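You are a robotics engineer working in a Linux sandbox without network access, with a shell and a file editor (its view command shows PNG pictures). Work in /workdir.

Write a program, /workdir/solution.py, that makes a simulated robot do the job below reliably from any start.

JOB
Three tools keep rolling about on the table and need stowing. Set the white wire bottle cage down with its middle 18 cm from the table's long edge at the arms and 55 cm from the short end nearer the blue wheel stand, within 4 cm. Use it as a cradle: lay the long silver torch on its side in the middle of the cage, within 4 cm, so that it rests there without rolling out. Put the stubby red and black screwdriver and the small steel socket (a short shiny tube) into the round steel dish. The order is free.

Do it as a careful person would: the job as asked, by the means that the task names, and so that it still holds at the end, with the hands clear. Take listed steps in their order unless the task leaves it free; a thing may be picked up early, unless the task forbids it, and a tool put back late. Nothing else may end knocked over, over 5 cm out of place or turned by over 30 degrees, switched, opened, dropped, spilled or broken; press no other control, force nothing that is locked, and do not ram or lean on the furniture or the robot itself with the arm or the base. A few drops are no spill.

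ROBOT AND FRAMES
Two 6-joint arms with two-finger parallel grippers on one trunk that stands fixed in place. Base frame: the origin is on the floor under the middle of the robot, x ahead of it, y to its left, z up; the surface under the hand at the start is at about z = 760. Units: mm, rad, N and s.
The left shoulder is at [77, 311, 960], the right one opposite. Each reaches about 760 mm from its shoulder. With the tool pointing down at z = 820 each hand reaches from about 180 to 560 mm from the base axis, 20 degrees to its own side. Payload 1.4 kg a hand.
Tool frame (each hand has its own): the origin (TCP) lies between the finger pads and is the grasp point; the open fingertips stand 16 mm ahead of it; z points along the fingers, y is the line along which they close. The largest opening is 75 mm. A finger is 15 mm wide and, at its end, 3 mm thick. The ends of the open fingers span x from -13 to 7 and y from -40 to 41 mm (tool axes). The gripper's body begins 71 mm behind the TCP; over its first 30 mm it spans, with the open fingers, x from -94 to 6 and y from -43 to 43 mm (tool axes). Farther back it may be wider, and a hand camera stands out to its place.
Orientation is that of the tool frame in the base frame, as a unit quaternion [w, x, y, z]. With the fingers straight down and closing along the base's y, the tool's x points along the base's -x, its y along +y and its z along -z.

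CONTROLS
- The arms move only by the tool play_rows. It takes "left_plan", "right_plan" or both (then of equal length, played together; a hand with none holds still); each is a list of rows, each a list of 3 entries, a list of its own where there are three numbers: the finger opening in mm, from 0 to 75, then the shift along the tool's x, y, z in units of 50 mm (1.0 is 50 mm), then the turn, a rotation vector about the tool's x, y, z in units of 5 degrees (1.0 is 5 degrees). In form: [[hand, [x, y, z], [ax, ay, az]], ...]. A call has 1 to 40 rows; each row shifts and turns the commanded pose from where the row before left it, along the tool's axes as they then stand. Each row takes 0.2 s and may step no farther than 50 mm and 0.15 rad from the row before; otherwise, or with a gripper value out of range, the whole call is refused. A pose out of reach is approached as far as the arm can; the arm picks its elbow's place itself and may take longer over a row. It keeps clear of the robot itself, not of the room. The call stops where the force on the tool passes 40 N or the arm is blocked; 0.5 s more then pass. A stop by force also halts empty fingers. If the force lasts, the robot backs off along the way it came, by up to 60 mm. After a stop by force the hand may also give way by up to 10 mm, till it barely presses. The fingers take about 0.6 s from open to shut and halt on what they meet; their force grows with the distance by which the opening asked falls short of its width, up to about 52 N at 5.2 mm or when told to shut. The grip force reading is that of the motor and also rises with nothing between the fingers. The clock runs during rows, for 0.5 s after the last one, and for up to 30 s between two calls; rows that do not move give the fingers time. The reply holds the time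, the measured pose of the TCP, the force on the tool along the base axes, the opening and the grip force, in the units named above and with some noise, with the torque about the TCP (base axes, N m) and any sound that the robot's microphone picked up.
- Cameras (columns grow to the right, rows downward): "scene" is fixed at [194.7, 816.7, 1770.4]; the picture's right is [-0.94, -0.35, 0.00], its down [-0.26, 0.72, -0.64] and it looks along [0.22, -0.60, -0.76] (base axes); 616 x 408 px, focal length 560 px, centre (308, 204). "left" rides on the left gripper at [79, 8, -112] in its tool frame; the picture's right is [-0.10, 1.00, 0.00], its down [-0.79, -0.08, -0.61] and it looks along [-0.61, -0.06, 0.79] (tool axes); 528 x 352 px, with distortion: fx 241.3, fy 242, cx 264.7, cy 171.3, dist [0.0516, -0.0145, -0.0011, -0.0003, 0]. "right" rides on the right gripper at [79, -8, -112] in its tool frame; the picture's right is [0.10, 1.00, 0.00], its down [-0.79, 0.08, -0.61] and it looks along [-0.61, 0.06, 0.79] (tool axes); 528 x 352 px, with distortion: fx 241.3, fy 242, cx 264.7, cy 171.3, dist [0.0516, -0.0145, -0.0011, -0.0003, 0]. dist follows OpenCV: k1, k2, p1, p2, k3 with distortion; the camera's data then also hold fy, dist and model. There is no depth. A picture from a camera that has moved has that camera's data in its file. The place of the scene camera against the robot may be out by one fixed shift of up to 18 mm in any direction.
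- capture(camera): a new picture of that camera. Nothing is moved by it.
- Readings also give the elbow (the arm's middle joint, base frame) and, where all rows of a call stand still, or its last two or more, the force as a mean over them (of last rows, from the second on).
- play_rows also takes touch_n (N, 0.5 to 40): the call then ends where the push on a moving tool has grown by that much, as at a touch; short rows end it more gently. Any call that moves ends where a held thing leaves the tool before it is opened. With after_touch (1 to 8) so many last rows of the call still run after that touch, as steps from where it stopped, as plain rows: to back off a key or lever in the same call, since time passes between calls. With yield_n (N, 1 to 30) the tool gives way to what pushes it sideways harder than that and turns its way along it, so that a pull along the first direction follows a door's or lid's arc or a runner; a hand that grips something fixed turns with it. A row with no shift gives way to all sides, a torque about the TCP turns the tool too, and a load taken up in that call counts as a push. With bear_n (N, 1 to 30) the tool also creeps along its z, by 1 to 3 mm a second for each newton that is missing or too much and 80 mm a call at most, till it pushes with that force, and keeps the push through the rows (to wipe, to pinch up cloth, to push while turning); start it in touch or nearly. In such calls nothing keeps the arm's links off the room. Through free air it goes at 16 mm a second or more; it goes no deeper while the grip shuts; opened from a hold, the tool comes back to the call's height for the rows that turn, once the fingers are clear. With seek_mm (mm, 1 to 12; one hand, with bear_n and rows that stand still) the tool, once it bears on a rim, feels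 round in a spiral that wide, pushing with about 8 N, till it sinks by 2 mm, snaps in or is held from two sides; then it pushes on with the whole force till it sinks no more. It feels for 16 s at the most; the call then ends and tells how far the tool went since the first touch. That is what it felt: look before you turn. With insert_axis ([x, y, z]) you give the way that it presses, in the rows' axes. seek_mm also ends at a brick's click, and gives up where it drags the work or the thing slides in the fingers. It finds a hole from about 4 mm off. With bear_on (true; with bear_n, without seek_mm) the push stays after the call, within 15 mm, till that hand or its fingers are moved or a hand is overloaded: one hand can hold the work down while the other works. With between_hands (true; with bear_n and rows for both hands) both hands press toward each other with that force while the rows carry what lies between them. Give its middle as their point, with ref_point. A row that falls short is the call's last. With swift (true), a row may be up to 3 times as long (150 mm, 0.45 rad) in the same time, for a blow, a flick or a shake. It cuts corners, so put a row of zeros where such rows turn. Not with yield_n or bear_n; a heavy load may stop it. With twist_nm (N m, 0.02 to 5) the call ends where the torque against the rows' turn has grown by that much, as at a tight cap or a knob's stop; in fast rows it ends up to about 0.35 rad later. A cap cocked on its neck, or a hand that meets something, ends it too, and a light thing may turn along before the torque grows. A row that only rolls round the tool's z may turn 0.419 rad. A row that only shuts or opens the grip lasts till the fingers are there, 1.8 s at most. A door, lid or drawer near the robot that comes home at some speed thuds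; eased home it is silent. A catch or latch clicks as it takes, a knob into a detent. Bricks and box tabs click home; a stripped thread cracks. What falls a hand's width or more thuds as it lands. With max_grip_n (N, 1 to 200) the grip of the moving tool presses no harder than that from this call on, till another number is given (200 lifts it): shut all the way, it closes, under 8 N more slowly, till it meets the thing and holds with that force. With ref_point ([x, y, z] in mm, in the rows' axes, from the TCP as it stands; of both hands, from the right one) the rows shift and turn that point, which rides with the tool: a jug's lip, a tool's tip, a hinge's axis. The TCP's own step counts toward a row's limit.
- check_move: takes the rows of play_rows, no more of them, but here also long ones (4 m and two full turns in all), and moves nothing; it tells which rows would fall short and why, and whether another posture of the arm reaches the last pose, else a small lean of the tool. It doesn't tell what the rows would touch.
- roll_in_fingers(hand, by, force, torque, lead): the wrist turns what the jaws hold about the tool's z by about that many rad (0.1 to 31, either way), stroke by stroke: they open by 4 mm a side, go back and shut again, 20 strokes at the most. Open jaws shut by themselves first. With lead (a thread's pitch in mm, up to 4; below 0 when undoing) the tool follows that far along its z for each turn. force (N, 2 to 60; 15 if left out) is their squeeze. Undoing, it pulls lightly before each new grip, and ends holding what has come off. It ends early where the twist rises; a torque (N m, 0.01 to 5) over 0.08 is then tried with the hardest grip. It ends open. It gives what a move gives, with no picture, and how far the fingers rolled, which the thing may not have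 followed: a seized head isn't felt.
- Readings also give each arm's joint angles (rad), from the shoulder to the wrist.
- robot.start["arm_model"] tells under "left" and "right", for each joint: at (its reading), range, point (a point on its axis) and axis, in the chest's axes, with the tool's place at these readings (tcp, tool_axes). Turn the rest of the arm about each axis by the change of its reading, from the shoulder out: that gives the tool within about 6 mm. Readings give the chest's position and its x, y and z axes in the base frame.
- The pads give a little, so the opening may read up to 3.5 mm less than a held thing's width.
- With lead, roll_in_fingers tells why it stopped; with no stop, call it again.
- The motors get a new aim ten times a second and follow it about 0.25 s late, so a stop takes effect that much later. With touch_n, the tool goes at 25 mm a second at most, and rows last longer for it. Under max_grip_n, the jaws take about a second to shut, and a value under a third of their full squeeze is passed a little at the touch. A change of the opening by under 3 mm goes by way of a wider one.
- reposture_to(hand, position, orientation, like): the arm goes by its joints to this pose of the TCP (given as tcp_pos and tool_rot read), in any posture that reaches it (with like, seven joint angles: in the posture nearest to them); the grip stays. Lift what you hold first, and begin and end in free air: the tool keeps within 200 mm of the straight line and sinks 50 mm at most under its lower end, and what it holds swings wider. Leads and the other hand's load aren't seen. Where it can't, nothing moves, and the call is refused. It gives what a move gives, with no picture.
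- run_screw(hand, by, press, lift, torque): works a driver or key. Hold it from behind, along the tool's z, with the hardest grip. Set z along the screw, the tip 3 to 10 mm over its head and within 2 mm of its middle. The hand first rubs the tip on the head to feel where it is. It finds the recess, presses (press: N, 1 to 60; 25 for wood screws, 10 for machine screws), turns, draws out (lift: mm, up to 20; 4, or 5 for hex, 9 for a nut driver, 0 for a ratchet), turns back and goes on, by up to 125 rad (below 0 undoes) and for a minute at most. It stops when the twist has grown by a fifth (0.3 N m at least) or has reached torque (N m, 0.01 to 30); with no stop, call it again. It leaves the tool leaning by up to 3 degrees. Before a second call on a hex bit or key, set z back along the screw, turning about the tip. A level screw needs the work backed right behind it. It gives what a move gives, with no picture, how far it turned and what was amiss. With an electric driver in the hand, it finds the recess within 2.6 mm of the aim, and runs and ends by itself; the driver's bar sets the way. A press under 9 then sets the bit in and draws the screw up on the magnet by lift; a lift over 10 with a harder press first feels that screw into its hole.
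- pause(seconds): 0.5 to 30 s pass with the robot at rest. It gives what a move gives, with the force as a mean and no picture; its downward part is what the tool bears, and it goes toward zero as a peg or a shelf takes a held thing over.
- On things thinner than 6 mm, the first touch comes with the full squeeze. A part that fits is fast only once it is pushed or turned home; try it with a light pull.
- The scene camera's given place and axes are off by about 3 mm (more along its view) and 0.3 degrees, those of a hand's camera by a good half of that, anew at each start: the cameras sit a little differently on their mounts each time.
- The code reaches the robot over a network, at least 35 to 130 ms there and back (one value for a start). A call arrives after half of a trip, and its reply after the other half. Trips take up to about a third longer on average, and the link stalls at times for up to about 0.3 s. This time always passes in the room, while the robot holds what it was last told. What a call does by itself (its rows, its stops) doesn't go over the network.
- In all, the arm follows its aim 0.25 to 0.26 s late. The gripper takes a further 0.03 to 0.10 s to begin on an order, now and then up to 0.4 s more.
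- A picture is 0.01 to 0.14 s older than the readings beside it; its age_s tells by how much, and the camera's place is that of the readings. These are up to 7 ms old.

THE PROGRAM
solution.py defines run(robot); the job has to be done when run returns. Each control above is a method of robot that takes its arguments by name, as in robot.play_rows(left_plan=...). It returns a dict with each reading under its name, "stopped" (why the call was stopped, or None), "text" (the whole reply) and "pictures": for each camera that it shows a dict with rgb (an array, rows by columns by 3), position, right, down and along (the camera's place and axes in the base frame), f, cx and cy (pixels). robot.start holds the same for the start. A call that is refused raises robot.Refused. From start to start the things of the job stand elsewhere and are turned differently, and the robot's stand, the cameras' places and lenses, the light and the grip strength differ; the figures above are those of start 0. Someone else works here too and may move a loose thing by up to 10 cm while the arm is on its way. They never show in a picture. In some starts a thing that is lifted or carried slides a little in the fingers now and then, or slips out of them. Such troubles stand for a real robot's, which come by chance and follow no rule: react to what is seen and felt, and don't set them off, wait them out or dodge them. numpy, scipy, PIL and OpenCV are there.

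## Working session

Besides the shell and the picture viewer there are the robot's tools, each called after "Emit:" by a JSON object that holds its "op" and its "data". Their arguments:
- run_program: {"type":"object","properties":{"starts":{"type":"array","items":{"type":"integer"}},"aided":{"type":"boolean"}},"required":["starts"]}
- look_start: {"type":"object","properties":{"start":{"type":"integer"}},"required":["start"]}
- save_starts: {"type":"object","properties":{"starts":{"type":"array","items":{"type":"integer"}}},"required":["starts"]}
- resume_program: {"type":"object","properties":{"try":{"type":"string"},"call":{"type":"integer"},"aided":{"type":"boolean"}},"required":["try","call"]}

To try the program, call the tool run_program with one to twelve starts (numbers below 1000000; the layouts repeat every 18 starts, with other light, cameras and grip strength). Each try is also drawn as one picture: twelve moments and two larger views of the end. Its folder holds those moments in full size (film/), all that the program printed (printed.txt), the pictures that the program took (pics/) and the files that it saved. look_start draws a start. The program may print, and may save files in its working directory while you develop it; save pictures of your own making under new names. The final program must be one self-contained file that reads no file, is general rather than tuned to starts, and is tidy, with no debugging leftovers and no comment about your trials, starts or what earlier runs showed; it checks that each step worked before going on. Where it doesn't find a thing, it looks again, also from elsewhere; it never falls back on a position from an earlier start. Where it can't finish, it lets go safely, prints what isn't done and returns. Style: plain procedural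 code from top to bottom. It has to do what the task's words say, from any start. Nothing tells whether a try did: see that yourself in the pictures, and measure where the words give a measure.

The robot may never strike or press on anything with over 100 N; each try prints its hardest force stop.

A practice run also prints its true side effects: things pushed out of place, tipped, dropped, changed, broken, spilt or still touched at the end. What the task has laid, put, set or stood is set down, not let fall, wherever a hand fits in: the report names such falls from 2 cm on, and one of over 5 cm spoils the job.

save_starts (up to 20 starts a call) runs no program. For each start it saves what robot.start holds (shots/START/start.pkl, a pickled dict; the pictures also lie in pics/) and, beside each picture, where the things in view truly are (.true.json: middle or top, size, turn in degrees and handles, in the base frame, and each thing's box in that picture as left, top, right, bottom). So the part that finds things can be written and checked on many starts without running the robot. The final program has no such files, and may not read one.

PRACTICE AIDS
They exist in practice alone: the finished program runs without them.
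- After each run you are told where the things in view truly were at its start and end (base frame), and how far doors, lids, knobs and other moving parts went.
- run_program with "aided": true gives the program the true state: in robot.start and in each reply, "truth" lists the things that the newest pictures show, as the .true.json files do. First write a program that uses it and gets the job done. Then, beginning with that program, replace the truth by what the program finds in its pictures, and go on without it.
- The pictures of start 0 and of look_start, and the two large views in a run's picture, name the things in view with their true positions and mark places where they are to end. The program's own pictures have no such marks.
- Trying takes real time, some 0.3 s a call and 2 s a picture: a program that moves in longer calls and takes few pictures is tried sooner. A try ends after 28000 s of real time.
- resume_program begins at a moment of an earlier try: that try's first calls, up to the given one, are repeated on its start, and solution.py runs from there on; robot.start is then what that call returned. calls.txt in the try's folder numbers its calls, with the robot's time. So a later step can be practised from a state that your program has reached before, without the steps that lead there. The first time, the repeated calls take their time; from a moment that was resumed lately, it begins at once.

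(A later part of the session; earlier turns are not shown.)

View /workdir/v/a.png

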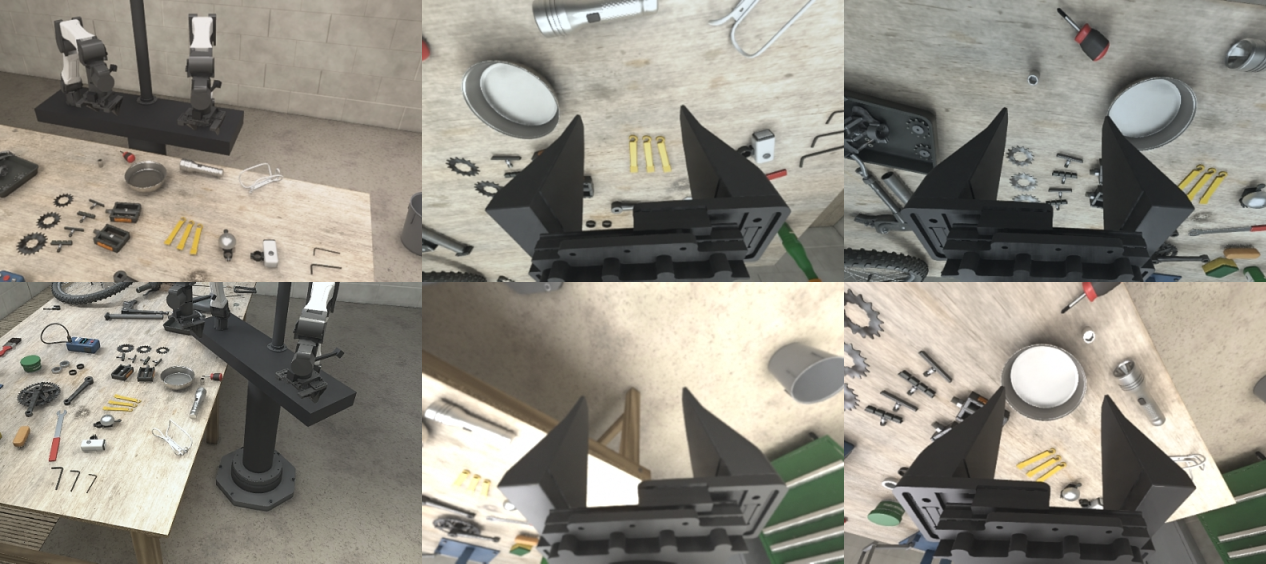

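```bash
cd /workdir && ls && wc -l src/* && cat src/c_table.py
```

```text
ba.py
build.sh
calls.py
cam0.py
data
dev.py
devsrc
ex1.py
ex2.py
ex_common.py
feat
fitcage.py
fitoff.py
groups.py
k0.py
lib0.py
mkdata.py
mkgrip.py
mkgrip2.py
montage.py
notes.sh
pics
pics.py
q.py
runs
shots
show.py
solution.py
src
src_027
start0
sub.py
t.py
t_aim.py
t_aim2.py
t_at.py
t_avg.py
t_beam.py
t_beam2.py
t_beam3.py
t_cagefit.py
t_corner.py
t_corner2.py
t_cover.py
t_crop.py
t_cue.py
t_dbg.py
t_det.py
t_dry.py
t_edge.py
t_end.py
t_feat.py
t_gap.py
t_gauge.py
t_grip.py
t_lag.py
t_lead.py
t_learn.py
t_lie.py
t_links.py
t_map.py
t_moved.py
t_mv2.py
t_neg.py
t_plan.py
t_plan2.py
t_rel.py
t_stand.py
t_stat.py
t_step.py
t_sum.py
t_table.py
t_table2.py
t_table3.py
t_table4.py
t_tune.py
t_w.py
t_worst.py
t_yaws.py
t_zoom.py
truth.py
v
vol.py
  104 src/a_head.py
   60 src/b_cam.py
   94 src/c_table.py
  237 src/d_map.py
   84 src/e_body.py
  109 src/f_shapes.py
  295 src/g_plan.py
  201 src/h_move.py
  230 src/i_see.py
  165 src/j_track.py
  344 src/k_jobs.py
 1923 total

# ---------------------------------------------------------------- the table

UNKNOWN_TABLE = np.array([[-80.0, 3000.0], [0.0, -1.0], [1.0, 0.0]])
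EDGE_CELL, EDGE_STEP = 4.0, 8.0
EDGE_GRID = level_grid((-500, -1500), (540, 750), EDGE_CELL)


def bright_edges(view):
    """Top view of the table's plane in three layers: the normal wherever something darker borders on
    the light top, and what is in view."""
    pixels = project(view, EDGE_GRID)
    seen = (cv2.erode(sample(view["free"], pixels), disc(2)) > 0.99) & is_steep(view, EDGE_GRID)
    light = blur(sample(np.log(view["grey"] + 10), pixels), 1.0)
    gx, gy = cv2.Sobel(light, -1, 1, 0), cv2.Sobel(light, -1, 0, 1)
    edge = cv2.Canny((gx * 1000).astype(np.int16), (gy * 1000).astype(np.int16), 120, 240, L2gradient=True)
    top = np.log(np.percentile(view["grey"], 85) + 10)
    keep = ((edge > 0) & seen & (cv2.dilate(light, disc(3)) > top - 0.3)) / (np.hypot(gx, gy) + 1e-6)
    return np.dstack([3.2 * blur(gx * keep, 1.3), 3.2 * blur(gy * keep, 1.3), seen]).astype(np.float32)


def edge_fit(edges, points, normal):
    """How much speaks for an edge with this normal at each point; nothing either way where it isn't in view."""
    gx, gy, seen = np.moveaxis(sample(edges, (points - EDGE_GRID[0, 0, :2]) / EDGE_CELL), -1, 0)
    facing, askew = gx * normal[..., 0] + gy * normal[..., 1], gx * normal[..., 1] - gy * normal[..., 0]
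    return np.clip(facing - 2 * np.abs(askew), 0, 1.2) - 0.3 * seen


def square_axes(angle, sense):
    """The directions along the table's edge and into the table."""
    inward = np.stack([np.cos(angle), np.sin(angle)], -1)
    return sense * inward[..., ::-1] * [1, -1], inward


def front_edge(edges):
    """The angle and the distance of the line before the robot that has the longest stretch of edge."""
    steps, distances, found = np.arange(-1500, 1500, EDGE_STEP), np.arange(100, 450, EDGE_CELL), []
    for angle in np.radians(np.arange(-100, 100, 0.5)):
        along, inward = square_axes(angle, 1)
        run = edge_fit(edges, np.outer(distances, inward)[:, None] + np.outer(steps, along), inward).cumsum(1)
        stretch = (run - np.minimum.accumulate(run, axis=1)).max(1)
        found.append((stretch.max(), angle, distances[stretch.argmax()]))
    return max(found)[1:]


def corner_fit(edges, sense, tried):
    """For rows of a corner's place and angle, the fits along the table's long edge and along its end."""
    (along, inward), steps = square_axes(tried[:, 2:], sense), np.arange(EDGE_STEP, 2400, EDGE_STEP)[:, None]
    return (edge_fit(edges, tried[:, None, :2] + steps * along, inward),
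            edge_fit(edges, tried[:, None, :2] + steps[:75] * inward, along))


def find_corners(views):
    """Corners of the long edge at the arms, the surest first, each as the rows (point, along the edge,
    into the table) together with the length for which that edge is seen to run on."""
    edges = np.sum([bright_edges(view) for view in views], axis=0)
    edges /= np.maximum(edges[..., 2:], 1)
    (angle, distance), corners = front_edge(edges), []
    for sense in (1, -1):
        def rate(tried):
            front, end = corner_fit(edges, sense, tried)
            return front.cumsum(1).max(1) + end.sum(1)

        along, inward = square_axes(angle, sense)
        tried = np.insert(distance * inward + np.outer(np.arange(-1500, 1500, EDGE_CELL), along), 2, angle, axis=1)
        rough, usual = tried[rate(tried).argmax()], np.array([2.0, 2.0, 0.003])
        best = rough + usual * climb(lambda moves: rate(rough + usual * moves), np.zeros(3))[0]
        (front,), (end,) = corner_fit(edges, sense, best[None])
        if front.cumsum().max() > 20 and end.sum() > 8:
            corners.append((end.sum(), np.array([best[:2], *square_axes(best[2], sense)]), EDGE_STEP * front.cumsum().argmax()))
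    return [corner[1:] for corner in sorted(corners, key=lambda corner: -corner[0])]


def find_stand(view):
    """The place of the blue wheel stand, known by its large foot; None if it is not in view."""
    low, step = np.array([0.0, -1500.0]), 10.0
    colour = np.log(blur(view["rgb"].astype(np.float32), 1.0) + 15)
    blueness = (colour[..., 2] - colour[..., 0]) * view["free"]
    blueness -= np.median(blueness[view["free"] > 0])
    blue = sample(blueness, project(view, level_grid(low, (180, 300), step))) > 0.3
    _, _, sizes, middles = cv2.connectedComponentsWithStats(cv2.erode(blue.astype(np.uint8), disc(5)))
    return low + step * middles[1 + sizes[1:, cv2.CC_STAT_AREA].argmax()] if len(sizes) > 1 else None


def inside_table(points):
    """How far points lie inside the two edges at the known corner."""
    corner, along, inward = STATE["table"]
    return np.minimum((points[..., :2] - corner) @ along, (points[..., :2] - corner) @ inward)


def table_point(from_end, from_edge):
    corner, along, inward = STATE["table"]
    return corner + from_end * along + from_edge * inward
```

```bash
cd /workdir && cat src/a_head.py src/b_cam.py src/d_map.py
```

```text
"""Stow three tools: the torch in the bottle cage, the screwdriver and the socket in the dish.

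Lengths are in mm and angles in rad, in the robot's base frame unless said otherwise.
A pose is a pair (position, rotation matrix).
"""
import cv2
import numpy as np
from scipy.interpolate import CubicSpline
from scipy.linalg import block_diag
from scipy.ndimage import map_coordinates
from scipy.optimize import minimize
from scipy.spatial import cKDTree
from scipy.spatial.transform import Rotation

X, Y, Z = np.eye(3)
TABLE_Z = 760.0
GOAL_FROM_END, GOAL_FROM_EDGE = 550.0, 180.0

STATE = {}


# ---------------------------------------------------------------- kinematics

SIDE = {"left": 1.0, "right": -1.0}
DOWN = np.diag([-1.0, 1.0, -1.0])
UPPER_ARM, FOREARM, FOREARM_BEND, WRIST_LINK = 264.0, np.hypot(245, 60), np.arctan2(60, 245), 74.0
WRIST_TO_TCP = np.array([44.0, 0.0, 166.3])
JOINT_LOW = np.array([-2.583, -1.535, 0.035, -1.535, 0.035, -2.059])
JOINT_HIGH = np.array([3.019, 2.059, 3.054, 1.535, 3.106, 2.059])
READ_ROOT = {hand: (np.array([60.0, 300.0 * side, 960.0]), np.eye(3)) for hand, side in SIDE.items()}
TRUE_ROOT = dict(READ_ROOT)


def turn(axis, angle):
    return cv2.Rodrigues(np.asarray(axis, float) * angle)[0]


def rotvec(rot):
    return Rotation.from_matrix(rot).as_rotvec()


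def unit(v):
    return v / np.linalg.norm(v)


def heading(v):
    return np.arctan2(v[1], v[0])


def compose(a, b):
    return a[0] + a[1] @ b[0], a[1] @ b[1]


def inverse(a):
    return -a[1].T @ a[0], a[1].T


def carry(pose, points):
    return points @ pose[1].T + pose[0]


def shifted(pose, shift):
    return pose[0] + shift, pose[1]


def lying(x, y, yaw):
    return np.array([x, y, TABLE_Z]), turn(Z, yaw)


def arm_points(hand, q, root=None):
    """Shoulder, elbow, end of the forearm and wrist centre."""
    fore, pitch = q[1] + q[2] - FOREARM_BEND, q[1] + q[2] + q[3] - np.pi
    links = np.array([[20.0, 0, 0],
                      [UPPER_ARM * np.sin(q[1]), 0, UPPER_ARM * np.cos(q[1])],
                      [FOREARM * np.sin(fore), 0, FOREARM * np.cos(fore)],
                      [-WRIST_LINK * np.sin(pitch), 0, -WRIST_LINK * np.cos(pitch)]])
    return carry(root or TRUE_ROOT[hand], np.cumsum(links, axis=0) @ turn(Z, SIDE[hand] * q[0]))


def forward(hand, q, root=None):
    s, root = SIDE[hand], root or TRUE_ROOT[hand]
    rot = (root[1] @ turn(Z, -s * q[0]) @ turn(Y, q[1] + q[2] + q[3] - np.pi)
           @ turn(X, s * (q[4] - np.pi / 2)) @ turn(Z, s * q[5]) @ DOWN)
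    return arm_points(hand, q, root)[-1] + rot @ WRIST_TO_TCP, rot


def solve_joints(hand, pose, root=None):
    """Joint angles for a tool pose, whatever their limits; None beyond the arm's length."""
    s, pose = SIDE[hand], compose(inverse(root or TRUE_ROOT[hand]), pose)
    wrist = pose[0] - pose[1] @ WRIST_TO_TCP
    yaw = heading(wrist)
    m = turn(Z, -yaw) @ pose[1] @ DOWN
    pitch = np.arctan2(m[0, 2], m[2, 2])
    out = np.hypot(wrist[0], wrist[1]) - 20 + WRIST_LINK * np.sin(pitch)
    up = wrist[2] + WRIST_LINK * np.cos(pitch)
    cosine = (out ** 2 + up ** 2 - UPPER_ARM ** 2 - FOREARM ** 2) / (2 * UPPER_ARM * FOREARM)
    if abs(cosine) > 1:
        return None
    bend = np.arccos(cosine)
    shoulder = np.arctan2(out, up) - np.arctan2(FOREARM * np.sin(bend), UPPER_ARM + FOREARM * cosine)
    elbow = bend + FOREARM_BEND
    return np.array([-s * yaw, shoulder, elbow, pitch + np.pi - shoulder - elbow,
                     np.pi / 2 - s * np.arcsin(np.clip(m[1, 2], -1, 1)), s * np.arctan2(m[1, 0], m[1, 1])])


# ---------------------------------------------------------------- pictures

def lens(picture):
    matrix = np.array([[picture["f"], 0, picture["cx"]],
                       [0, picture.get("fy", picture["f"]), picture["cy"]], [0, 0, 1.0]])
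    return {"matrix": matrix, "dist": np.array(picture.get("dist", np.zeros(5)), float),
            "shape": np.shape(picture["rgb"])[:2]}


def project(view, points):
    return pixels_of(view, (points - view["pose"][0]) @ view["pose"][1])


def pixels_of(view, local):
    """Pixels of points in the camera's axes; those behind or far beside it land outside the picture."""
    depth = np.maximum(local[..., 2], 1e-3)
    x, y = np.clip(local[..., 0] / depth, -1.6, 1.6), np.clip(local[..., 1] / depth, -1.6, 1.6)
    k1, k2, p1, p2, k3 = view["dist"].tolist()
    r2 = x * x + y * y
    gain = 1 + r2 * (k1 + r2 * (k2 + r2 * k3))
    u = x * gain + 2 * p1 * x * y + p2 * (r2 + 2 * x * x)
    v = y * gain + 2 * p2 * x * y + p1 * (r2 + 2 * y * y)
    (fx, _, cx), (_, fy, cy), _ = view["matrix"].tolist()
    return np.stack([fx * u + cx, fy * v + cy], -1)


def rays(view, pixels):
    flat = cv2.undistortPoints(np.asarray(pixels, float).reshape(-1, 1, 2), view["matrix"], view["dist"])
    return np.c_[flat.reshape(-1, 2), np.ones(len(flat))]


def on_table(pose, local_rays):
    """Where rays from a camera at this pose meet the plane of the table top."""
    d = local_rays @ pose[1].T
    return pose[0][:2] + d[:, :2] * ((TABLE_Z - pose[0][2]) / np.minimum(d[:, 2], -1e-3))[:, None]


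def is_steep(view, points):
    """Whether the camera looks down on points steeply enough to make much of them."""
    sight = view["pose"][0] - points
    return 3.2 * sight[..., 2] > np.linalg.norm(sight, axis=-1)


def level_grid(corner, size, step, z=TABLE_Z):
    xs, ys = corner[0] + step * np.arange(size[0]), corner[1] + step * np.arange(size[1])
    return np.stack(np.broadcast_arrays(xs[None, :], ys[:, None], z), -1)


def sample(image, pixels):
    return cv2.remap(image, pixels.astype(np.float32), None, cv2.INTER_LINEAR)


def blur(image, sigma):
    return cv2.GaussianBlur(image, (0, 0), sigma)


def disc(radius):
    return cv2.getStructuringElement(cv2.MORPH_ELLIPSE, (2 * radius + 1, 2 * radius + 1))


# ---------------------------------------------------------------- self-calibration on the wood grain
#
# The joints read some degrees off and the scene camera stands off its given place. Matching the
# grain of the table top between pictures tells where each picture was truly taken from.

GRAIN_CORNER, GRAIN_SIZE, GRAIN_STEP = np.array([40.0, -680.0]), (540, 850), 2.0
PATCH = 12
SCENE_DOUBT = np.array([12.0, 12.0, 12.0, 0.006, 0.006, 0.006])
JOINT_PLAY = np.radians([0.15, 0.2, 0.2, 0.25, 0.25, 0.25])
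# An arm's errors: its six joints, the shift of its camera, and the shift and the tilt of its root.
ARM_DOUBT = np.r_[np.radians([0.4, 0.5, 0.4, 3.0, 3.0, 3.0]), 1.8, 1.8, 1.0, 20.0, 20.0, 20.0, 0.005, 0.005]
ARM_USUAL = np.r_[np.zeros(13), -0.015]
TRIMMED_AT, TRIM_DOUBT = np.array([0.0, 0.0, 2.0, 1.14, np.pi / 2, 0.0]), 2.5


def sag(q):
    upper, fore = np.sin(q[1]), np.sin(q[1] + q[2] - FOREARM_BEND)
    return np.array([0, 0.009 * upper + 0.005 * fore, 0.007 * fore, 0, 0, 0])


def root_pose(hand, errors):
    return READ_ROOT[hand][0] + errors[9:12], turn([errors[12], errors[13], 0], 1.0)


def camera_pose(view, errors):
    """Pose of a camera, given the errors of its arm or of its own place and turn."""
    hand = view["camera"]
    if hand == "scene":
        return view["given"][0] + errors[:3], turn(errors[3:6], 1.0) @ view["given"][1]
    tool = forward(hand, view["joints"] + errors[:6], root_pose(hand, errors))
    return compose(tool, shifted(STATE["mount"][hand], errors[6:9]))


def trim_miss(hand, errors):
    """How far the TCP lies from its reading in the middle of the arm's range, where it is trimmed to be right."""
    true = forward(hand, TRIMMED_AT + sag(TRIMMED_AT) + errors[:6], root_pose(hand, errors))
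    return true[0] - forward(hand, TRIMMED_AT, READ_ROOT[hand])[0]


def wood_grain(view):
    """Top view of the grain at even contrast, and the mask of the bare wood."""
    grid = level_grid(GRAIN_CORNER, GRAIN_SIZE, GRAIN_STEP)
    pixels = project(view, grid)
    light = np.log(view["grey"] + 10)
    light = sample(blur(light, 0.9) if view["pose"][0][2] < TABLE_Z + 300 else light, pixels)
    wood = (sample(view["free"], pixels) > 0.99) & is_steep(view, grid) & (inside_table(grid) > -10)
    if wood.sum() < 2000:
        return None, None
    wood &= light > np.percentile(light[wood], 70) - 0.6
    wood = cv2.erode(wood.astype(np.float32), disc(3))

    def mean(image, sigma):
        return blur(image * wood, sigma) / (blur(wood, sigma) + 1e-3)

    grain = (mean(light, 0.8) - mean(light, 4.0)) * wood
    return grain / np.sqrt(mean(grain ** 2, 6.0) + 0.004 ** 2), wood > 0


def match_grain(view, other, reach):
    """Rays to the same spots of the table in two views, or None."""
    share = cv2.blur((view["wood"] & other["wood"]).astype(np.float32), (2 * PATCH + 1,) * 2)
    spots = np.argwhere(share[PATCH:-PATCH:9, PATCH:-PATCH:9] > 0.65) * 9 + PATCH
    padded = np.pad(other["grain"], reach)
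    pairs = []
    for y, x in spots[::len(spots) // 250 + 1]:
        patch = view["grain"][y - PATCH:y + PATCH + 1, x - PATCH:x + PATCH + 1]
        area = padded[y - PATCH:y + PATCH + 2 * reach + 1, x - PATCH:x + PATCH + 2 * reach + 1]
        fit = cv2.matchTemplate(area, patch, cv2.TM_CCORR) / ((patch ** 2).sum() + 100)
        _, peak, _, (i, j) = cv2.minMaxLoc(fit)
        if peak > 0.33 and 0 < i < 2 * reach and 0 < j < 2 * reach:
            di = (fit[j, i + 1] - fit[j, i - 1]) / (4 * peak - 2 * fit[j, i + 1] - 2 * fit[j, i - 1] + 1e-6)
            dj = (fit[j + 1, i] - fit[j - 1, i]) / (4 * peak - 2 * fit[j + 1, i] - 2 * fit[j - 1, i] + 1e-6)
            pairs.append((x, y, x + i + di - reach, y + j + dj - reach))
    if len(pairs) < 15:
        return None
    pairs = np.array(pairs)
    agree = cv2.findHomography(pairs[:, :2], pairs[:, 2:], cv2.RANSAC, 0.9)[1].ravel() > 0
    if agree.sum() < max(15, 0.3 * len(pairs)):
        return None
    pairs = pairs[agree][::agree.sum() // 70 + 1]
    found = []
    for v, cells in ((view, pairs[:, :2]), (other, pairs[:, 2:])):
        points = np.c_[GRAIN_CORNER + GRAIN_STEP * cells, np.full(len(cells), TABLE_Z)]
        found.append(carry(inverse(v["grain pose"]), points))
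    return found


def link_view(index, reach):
    """Match a view with the scene picture and, once the table can be told from the floor, with the
    hand pictures that overlap it most."""
    views = STATE["views"]
    view = views[index]
    STATE["links"] = [link for link in STATE["links"] if link[0] != index]
    shared = [(view["wood"] & other["wood"]).sum() for other in views[1:index] if STATE["table"] is not UNKNOWN_TABLE]
    for k in [0] + list(np.argsort(shared)[::-1][:3] + 1):
        found = match_grain(view, views[k], reach)
        if found:
            STATE["links"].append((index, k, *found))


def adjust(rounds=2):
    """Least squares for the errors of both arms and of each view."""
    views, size = STATE["views"], len(ARM_DOUBT)
    x = np.concatenate([STATE["errors"][hand] for hand in SIDE] + [view["error"] for view in views])
    arms = {hand: np.arange(size) + k * size for k, hand in enumerate(SIDE)}
    doubt = np.r_[ARM_DOUBT, ARM_DOUBT, SCENE_DOUBT, np.tile(JOINT_PLAY, len(views) - 1)]
    usual = np.concatenate([ARM_USUAL, ARM_USUAL, np.zeros(6)] + [sag(view["joints"]) for view in views[1:]])
    prior, columns = np.eye(len(x)), [2 * size + np.arange(6)]
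    for k, view in enumerate(views[1:], 1):
        prior[columns[0] + 6 * k, arms[view["camera"]][:6]] = -1
        columns.append(np.r_[columns[0] + 6 * k, arms[view["camera"]][6:]])
    prior, usual = prior / doubt[:, None], usual / doubt

    def nudged(c):
        return x[c] + np.vstack([np.zeros(len(c)), 1e-5 * np.eye(len(c))])

    def add(both, values, weight):
        change = (values[1:] - values[0]) / 1e-5
        np.add.at(normal, np.ix_(both, both), (change * weight) @ change.T)
        np.add.at(slope, both, (change * weight) @ values[0])

    for _ in range(rounds):
        normal, slope = prior.T @ prior, prior.T @ (prior @ x - usual)
        for hand, c in arms.items():
            add(c, np.array([trim_miss(hand, errors) for errors in nudged(c)]), 1 / TRIM_DOUBT ** 2)
        poses = [[camera_pose(view, errors) for errors in nudged(c)] for view, c in zip(views, columns)]
        for a, b, rays_a, rays_b in STATE["links"]:
            hits_a = np.array([on_table(pose, rays_a).ravel() for pose in poses[a]])
            hits_b = np.array([on_table(pose, rays_b).ravel() for pose in poses[b]])
            misses = np.vstack([hits_a - hits_b[0], hits_a[0] - hits_b[1:]])
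            blurring = 2.0 if b == 0 else np.repeat(np.hypot(rays_a[:, 2], rays_b[:, 2]), 2) / 350
            add(np.r_[columns[a], columns[b]], misses, 1 / (blurring ** 2 + misses[0] ** 2 / (1 + np.median(misses[0] ** 2))))
        x = x - np.linalg.solve(normal, slope)
    for hand, c in arms.items():
        STATE["errors"][hand], TRUE_ROOT[hand] = x[c], root_pose(hand, x[c])
    for view, c in zip(views, columns):
        view["error"], view["pose"] = x[c][:6], camera_pose(view, x[c])


def lay_grain(view):
    view["grain"], view["wood"] = wood_grain(view)
    view["grain pose"] = view["pose"]
    return view["grain"] is not None


def calibrate_with(view):
    """Tie a hand picture to the earlier ones and renew what is known of that arm's errors."""
    if lay_grain(view):
        STATE["views"].append(view)
        for reach in (32, 10):
            link_view(len(STATE["views"]) - 1, reach)
            adjust()
            drift = np.linalg.norm(rotvec(view["pose"][1] @ view["grain pose"][1].T))
            if drift < 0.015 or not lay_grain(view):
                break
        if view["grain"] is None:
            STATE["views"].pop()
            STATE["links"] = [link for link in STATE["links"] if link[0] < len(STATE["views"])]
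    STATE["offset"][view["camera"]] = view["error"] - sag(view["joints"])


def tied_views():
    """The first scene picture and the hand pictures that are tied to another one."""
    tied = {0} | {index for link in STATE["links"] for index in link[:2]}
    return [STATE["views"][index] for index in sorted(tied)]


def make_view(camera, picture):
    axes = np.array([picture["right"], picture["down"], picture["along"]], float).T
    view = {"camera": camera, "rgb": np.asarray(picture["rgb"])}
    view["given"] = np.array(picture["position"], float), Rotation.from_matrix(axes).as_matrix()
    view.update(STATE["lens"].setdefault(camera, lens(picture)))
    view["grey"] = view["rgb"].astype(np.float32).mean(2)
    if camera == "scene":
        view["error"] = STATE["views"][0]["error"] if STATE["views"] else np.zeros(6)
        view["pose"] = camera_pose(view, view["error"])
    else:
        STATE["mount"].setdefault(camera, compose(inverse(read_pose(camera)), view["given"]))
        view["joints"] = solve_joints(camera, compose(view["given"], inverse(STATE["mount"][camera])), READ_ROOT[camera])
        if view["joints"] is None:
            view["joints"] = read_joints(camera)
        view["error"] = STATE["errors"][camera][:6] + sag(view["joints"])
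        view["pose"] = camera_pose(view, np.r_[view["error"], STATE["errors"][camera][6:]])
    view["clear"] = unhidden(view)
    view["free"] = view["clear"] * masked(view, load_solids())
    return view


def masked(view, solids):
    """Mask of what some convex solids leave in view."""
    free = np.ones(view["shape"], np.float32)
    for solid in solids:
        ahead = solid[carry(inverse(view["pose"]), solid)[:, 2] > 20]
        if len(ahead) > len(solid) / 2:
            cv2.fillConvexPoly(free, cv2.convexHull(project(view, ahead).astype(np.int32)), 0)
    return cv2.erode(free, disc(4), borderValue=0)


def own_solids(opening):
    """What a hand's camera sees of that hand."""
    return hand_solids(opening)[:3]


def slices(name, pose, swell=1.0):
    """A solid thing as convex parts."""
    points = carry(pose, SKIN[name] * [swell ** 0.3, swell, swell])
    return [points] if name == "dish" else [points[k:k + 24] for k in range(0, len(points) - 12, 12)]


def load_solids(tool=None):
    """Slices of the solid thing that a hand holds, at this tool pose or else where it is."""
    load = STATE["load"]
    if not load or load["name"] not in PROFILE:
        return []
    return slices(load["name"], compose(tool or tool_pose(load["hand"]), load["grip"]), 1.15)


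def unhidden(view):
    """Mask of what the robot's own hands and arms leave in view."""
    solids = [box_corners(BEAM * [1, 0.1, 1]) + y * Y for y in np.arange(-387, 388, 86)]
    for hand in SIDE:
        if hand == view["camera"]:
            tool = forward(hand, view["joints"] + view["error"])
            solids += [carry(tool, part) for part in own_solids(finger_gap(hand))]
        else:
            solids += [carry(tool_pose(hand), part) for part in hand_solids(finger_gap(hand))]
            solids += arm_solids(hand, true_joints(hand))
    return masked(view, solids)


def look(camera):
    view = make_view(camera, STATE["robot"].capture(camera=camera)["pictures"][camera])
    if camera in SIDE:
        calibrate_with(view)
    return dict(view)
```

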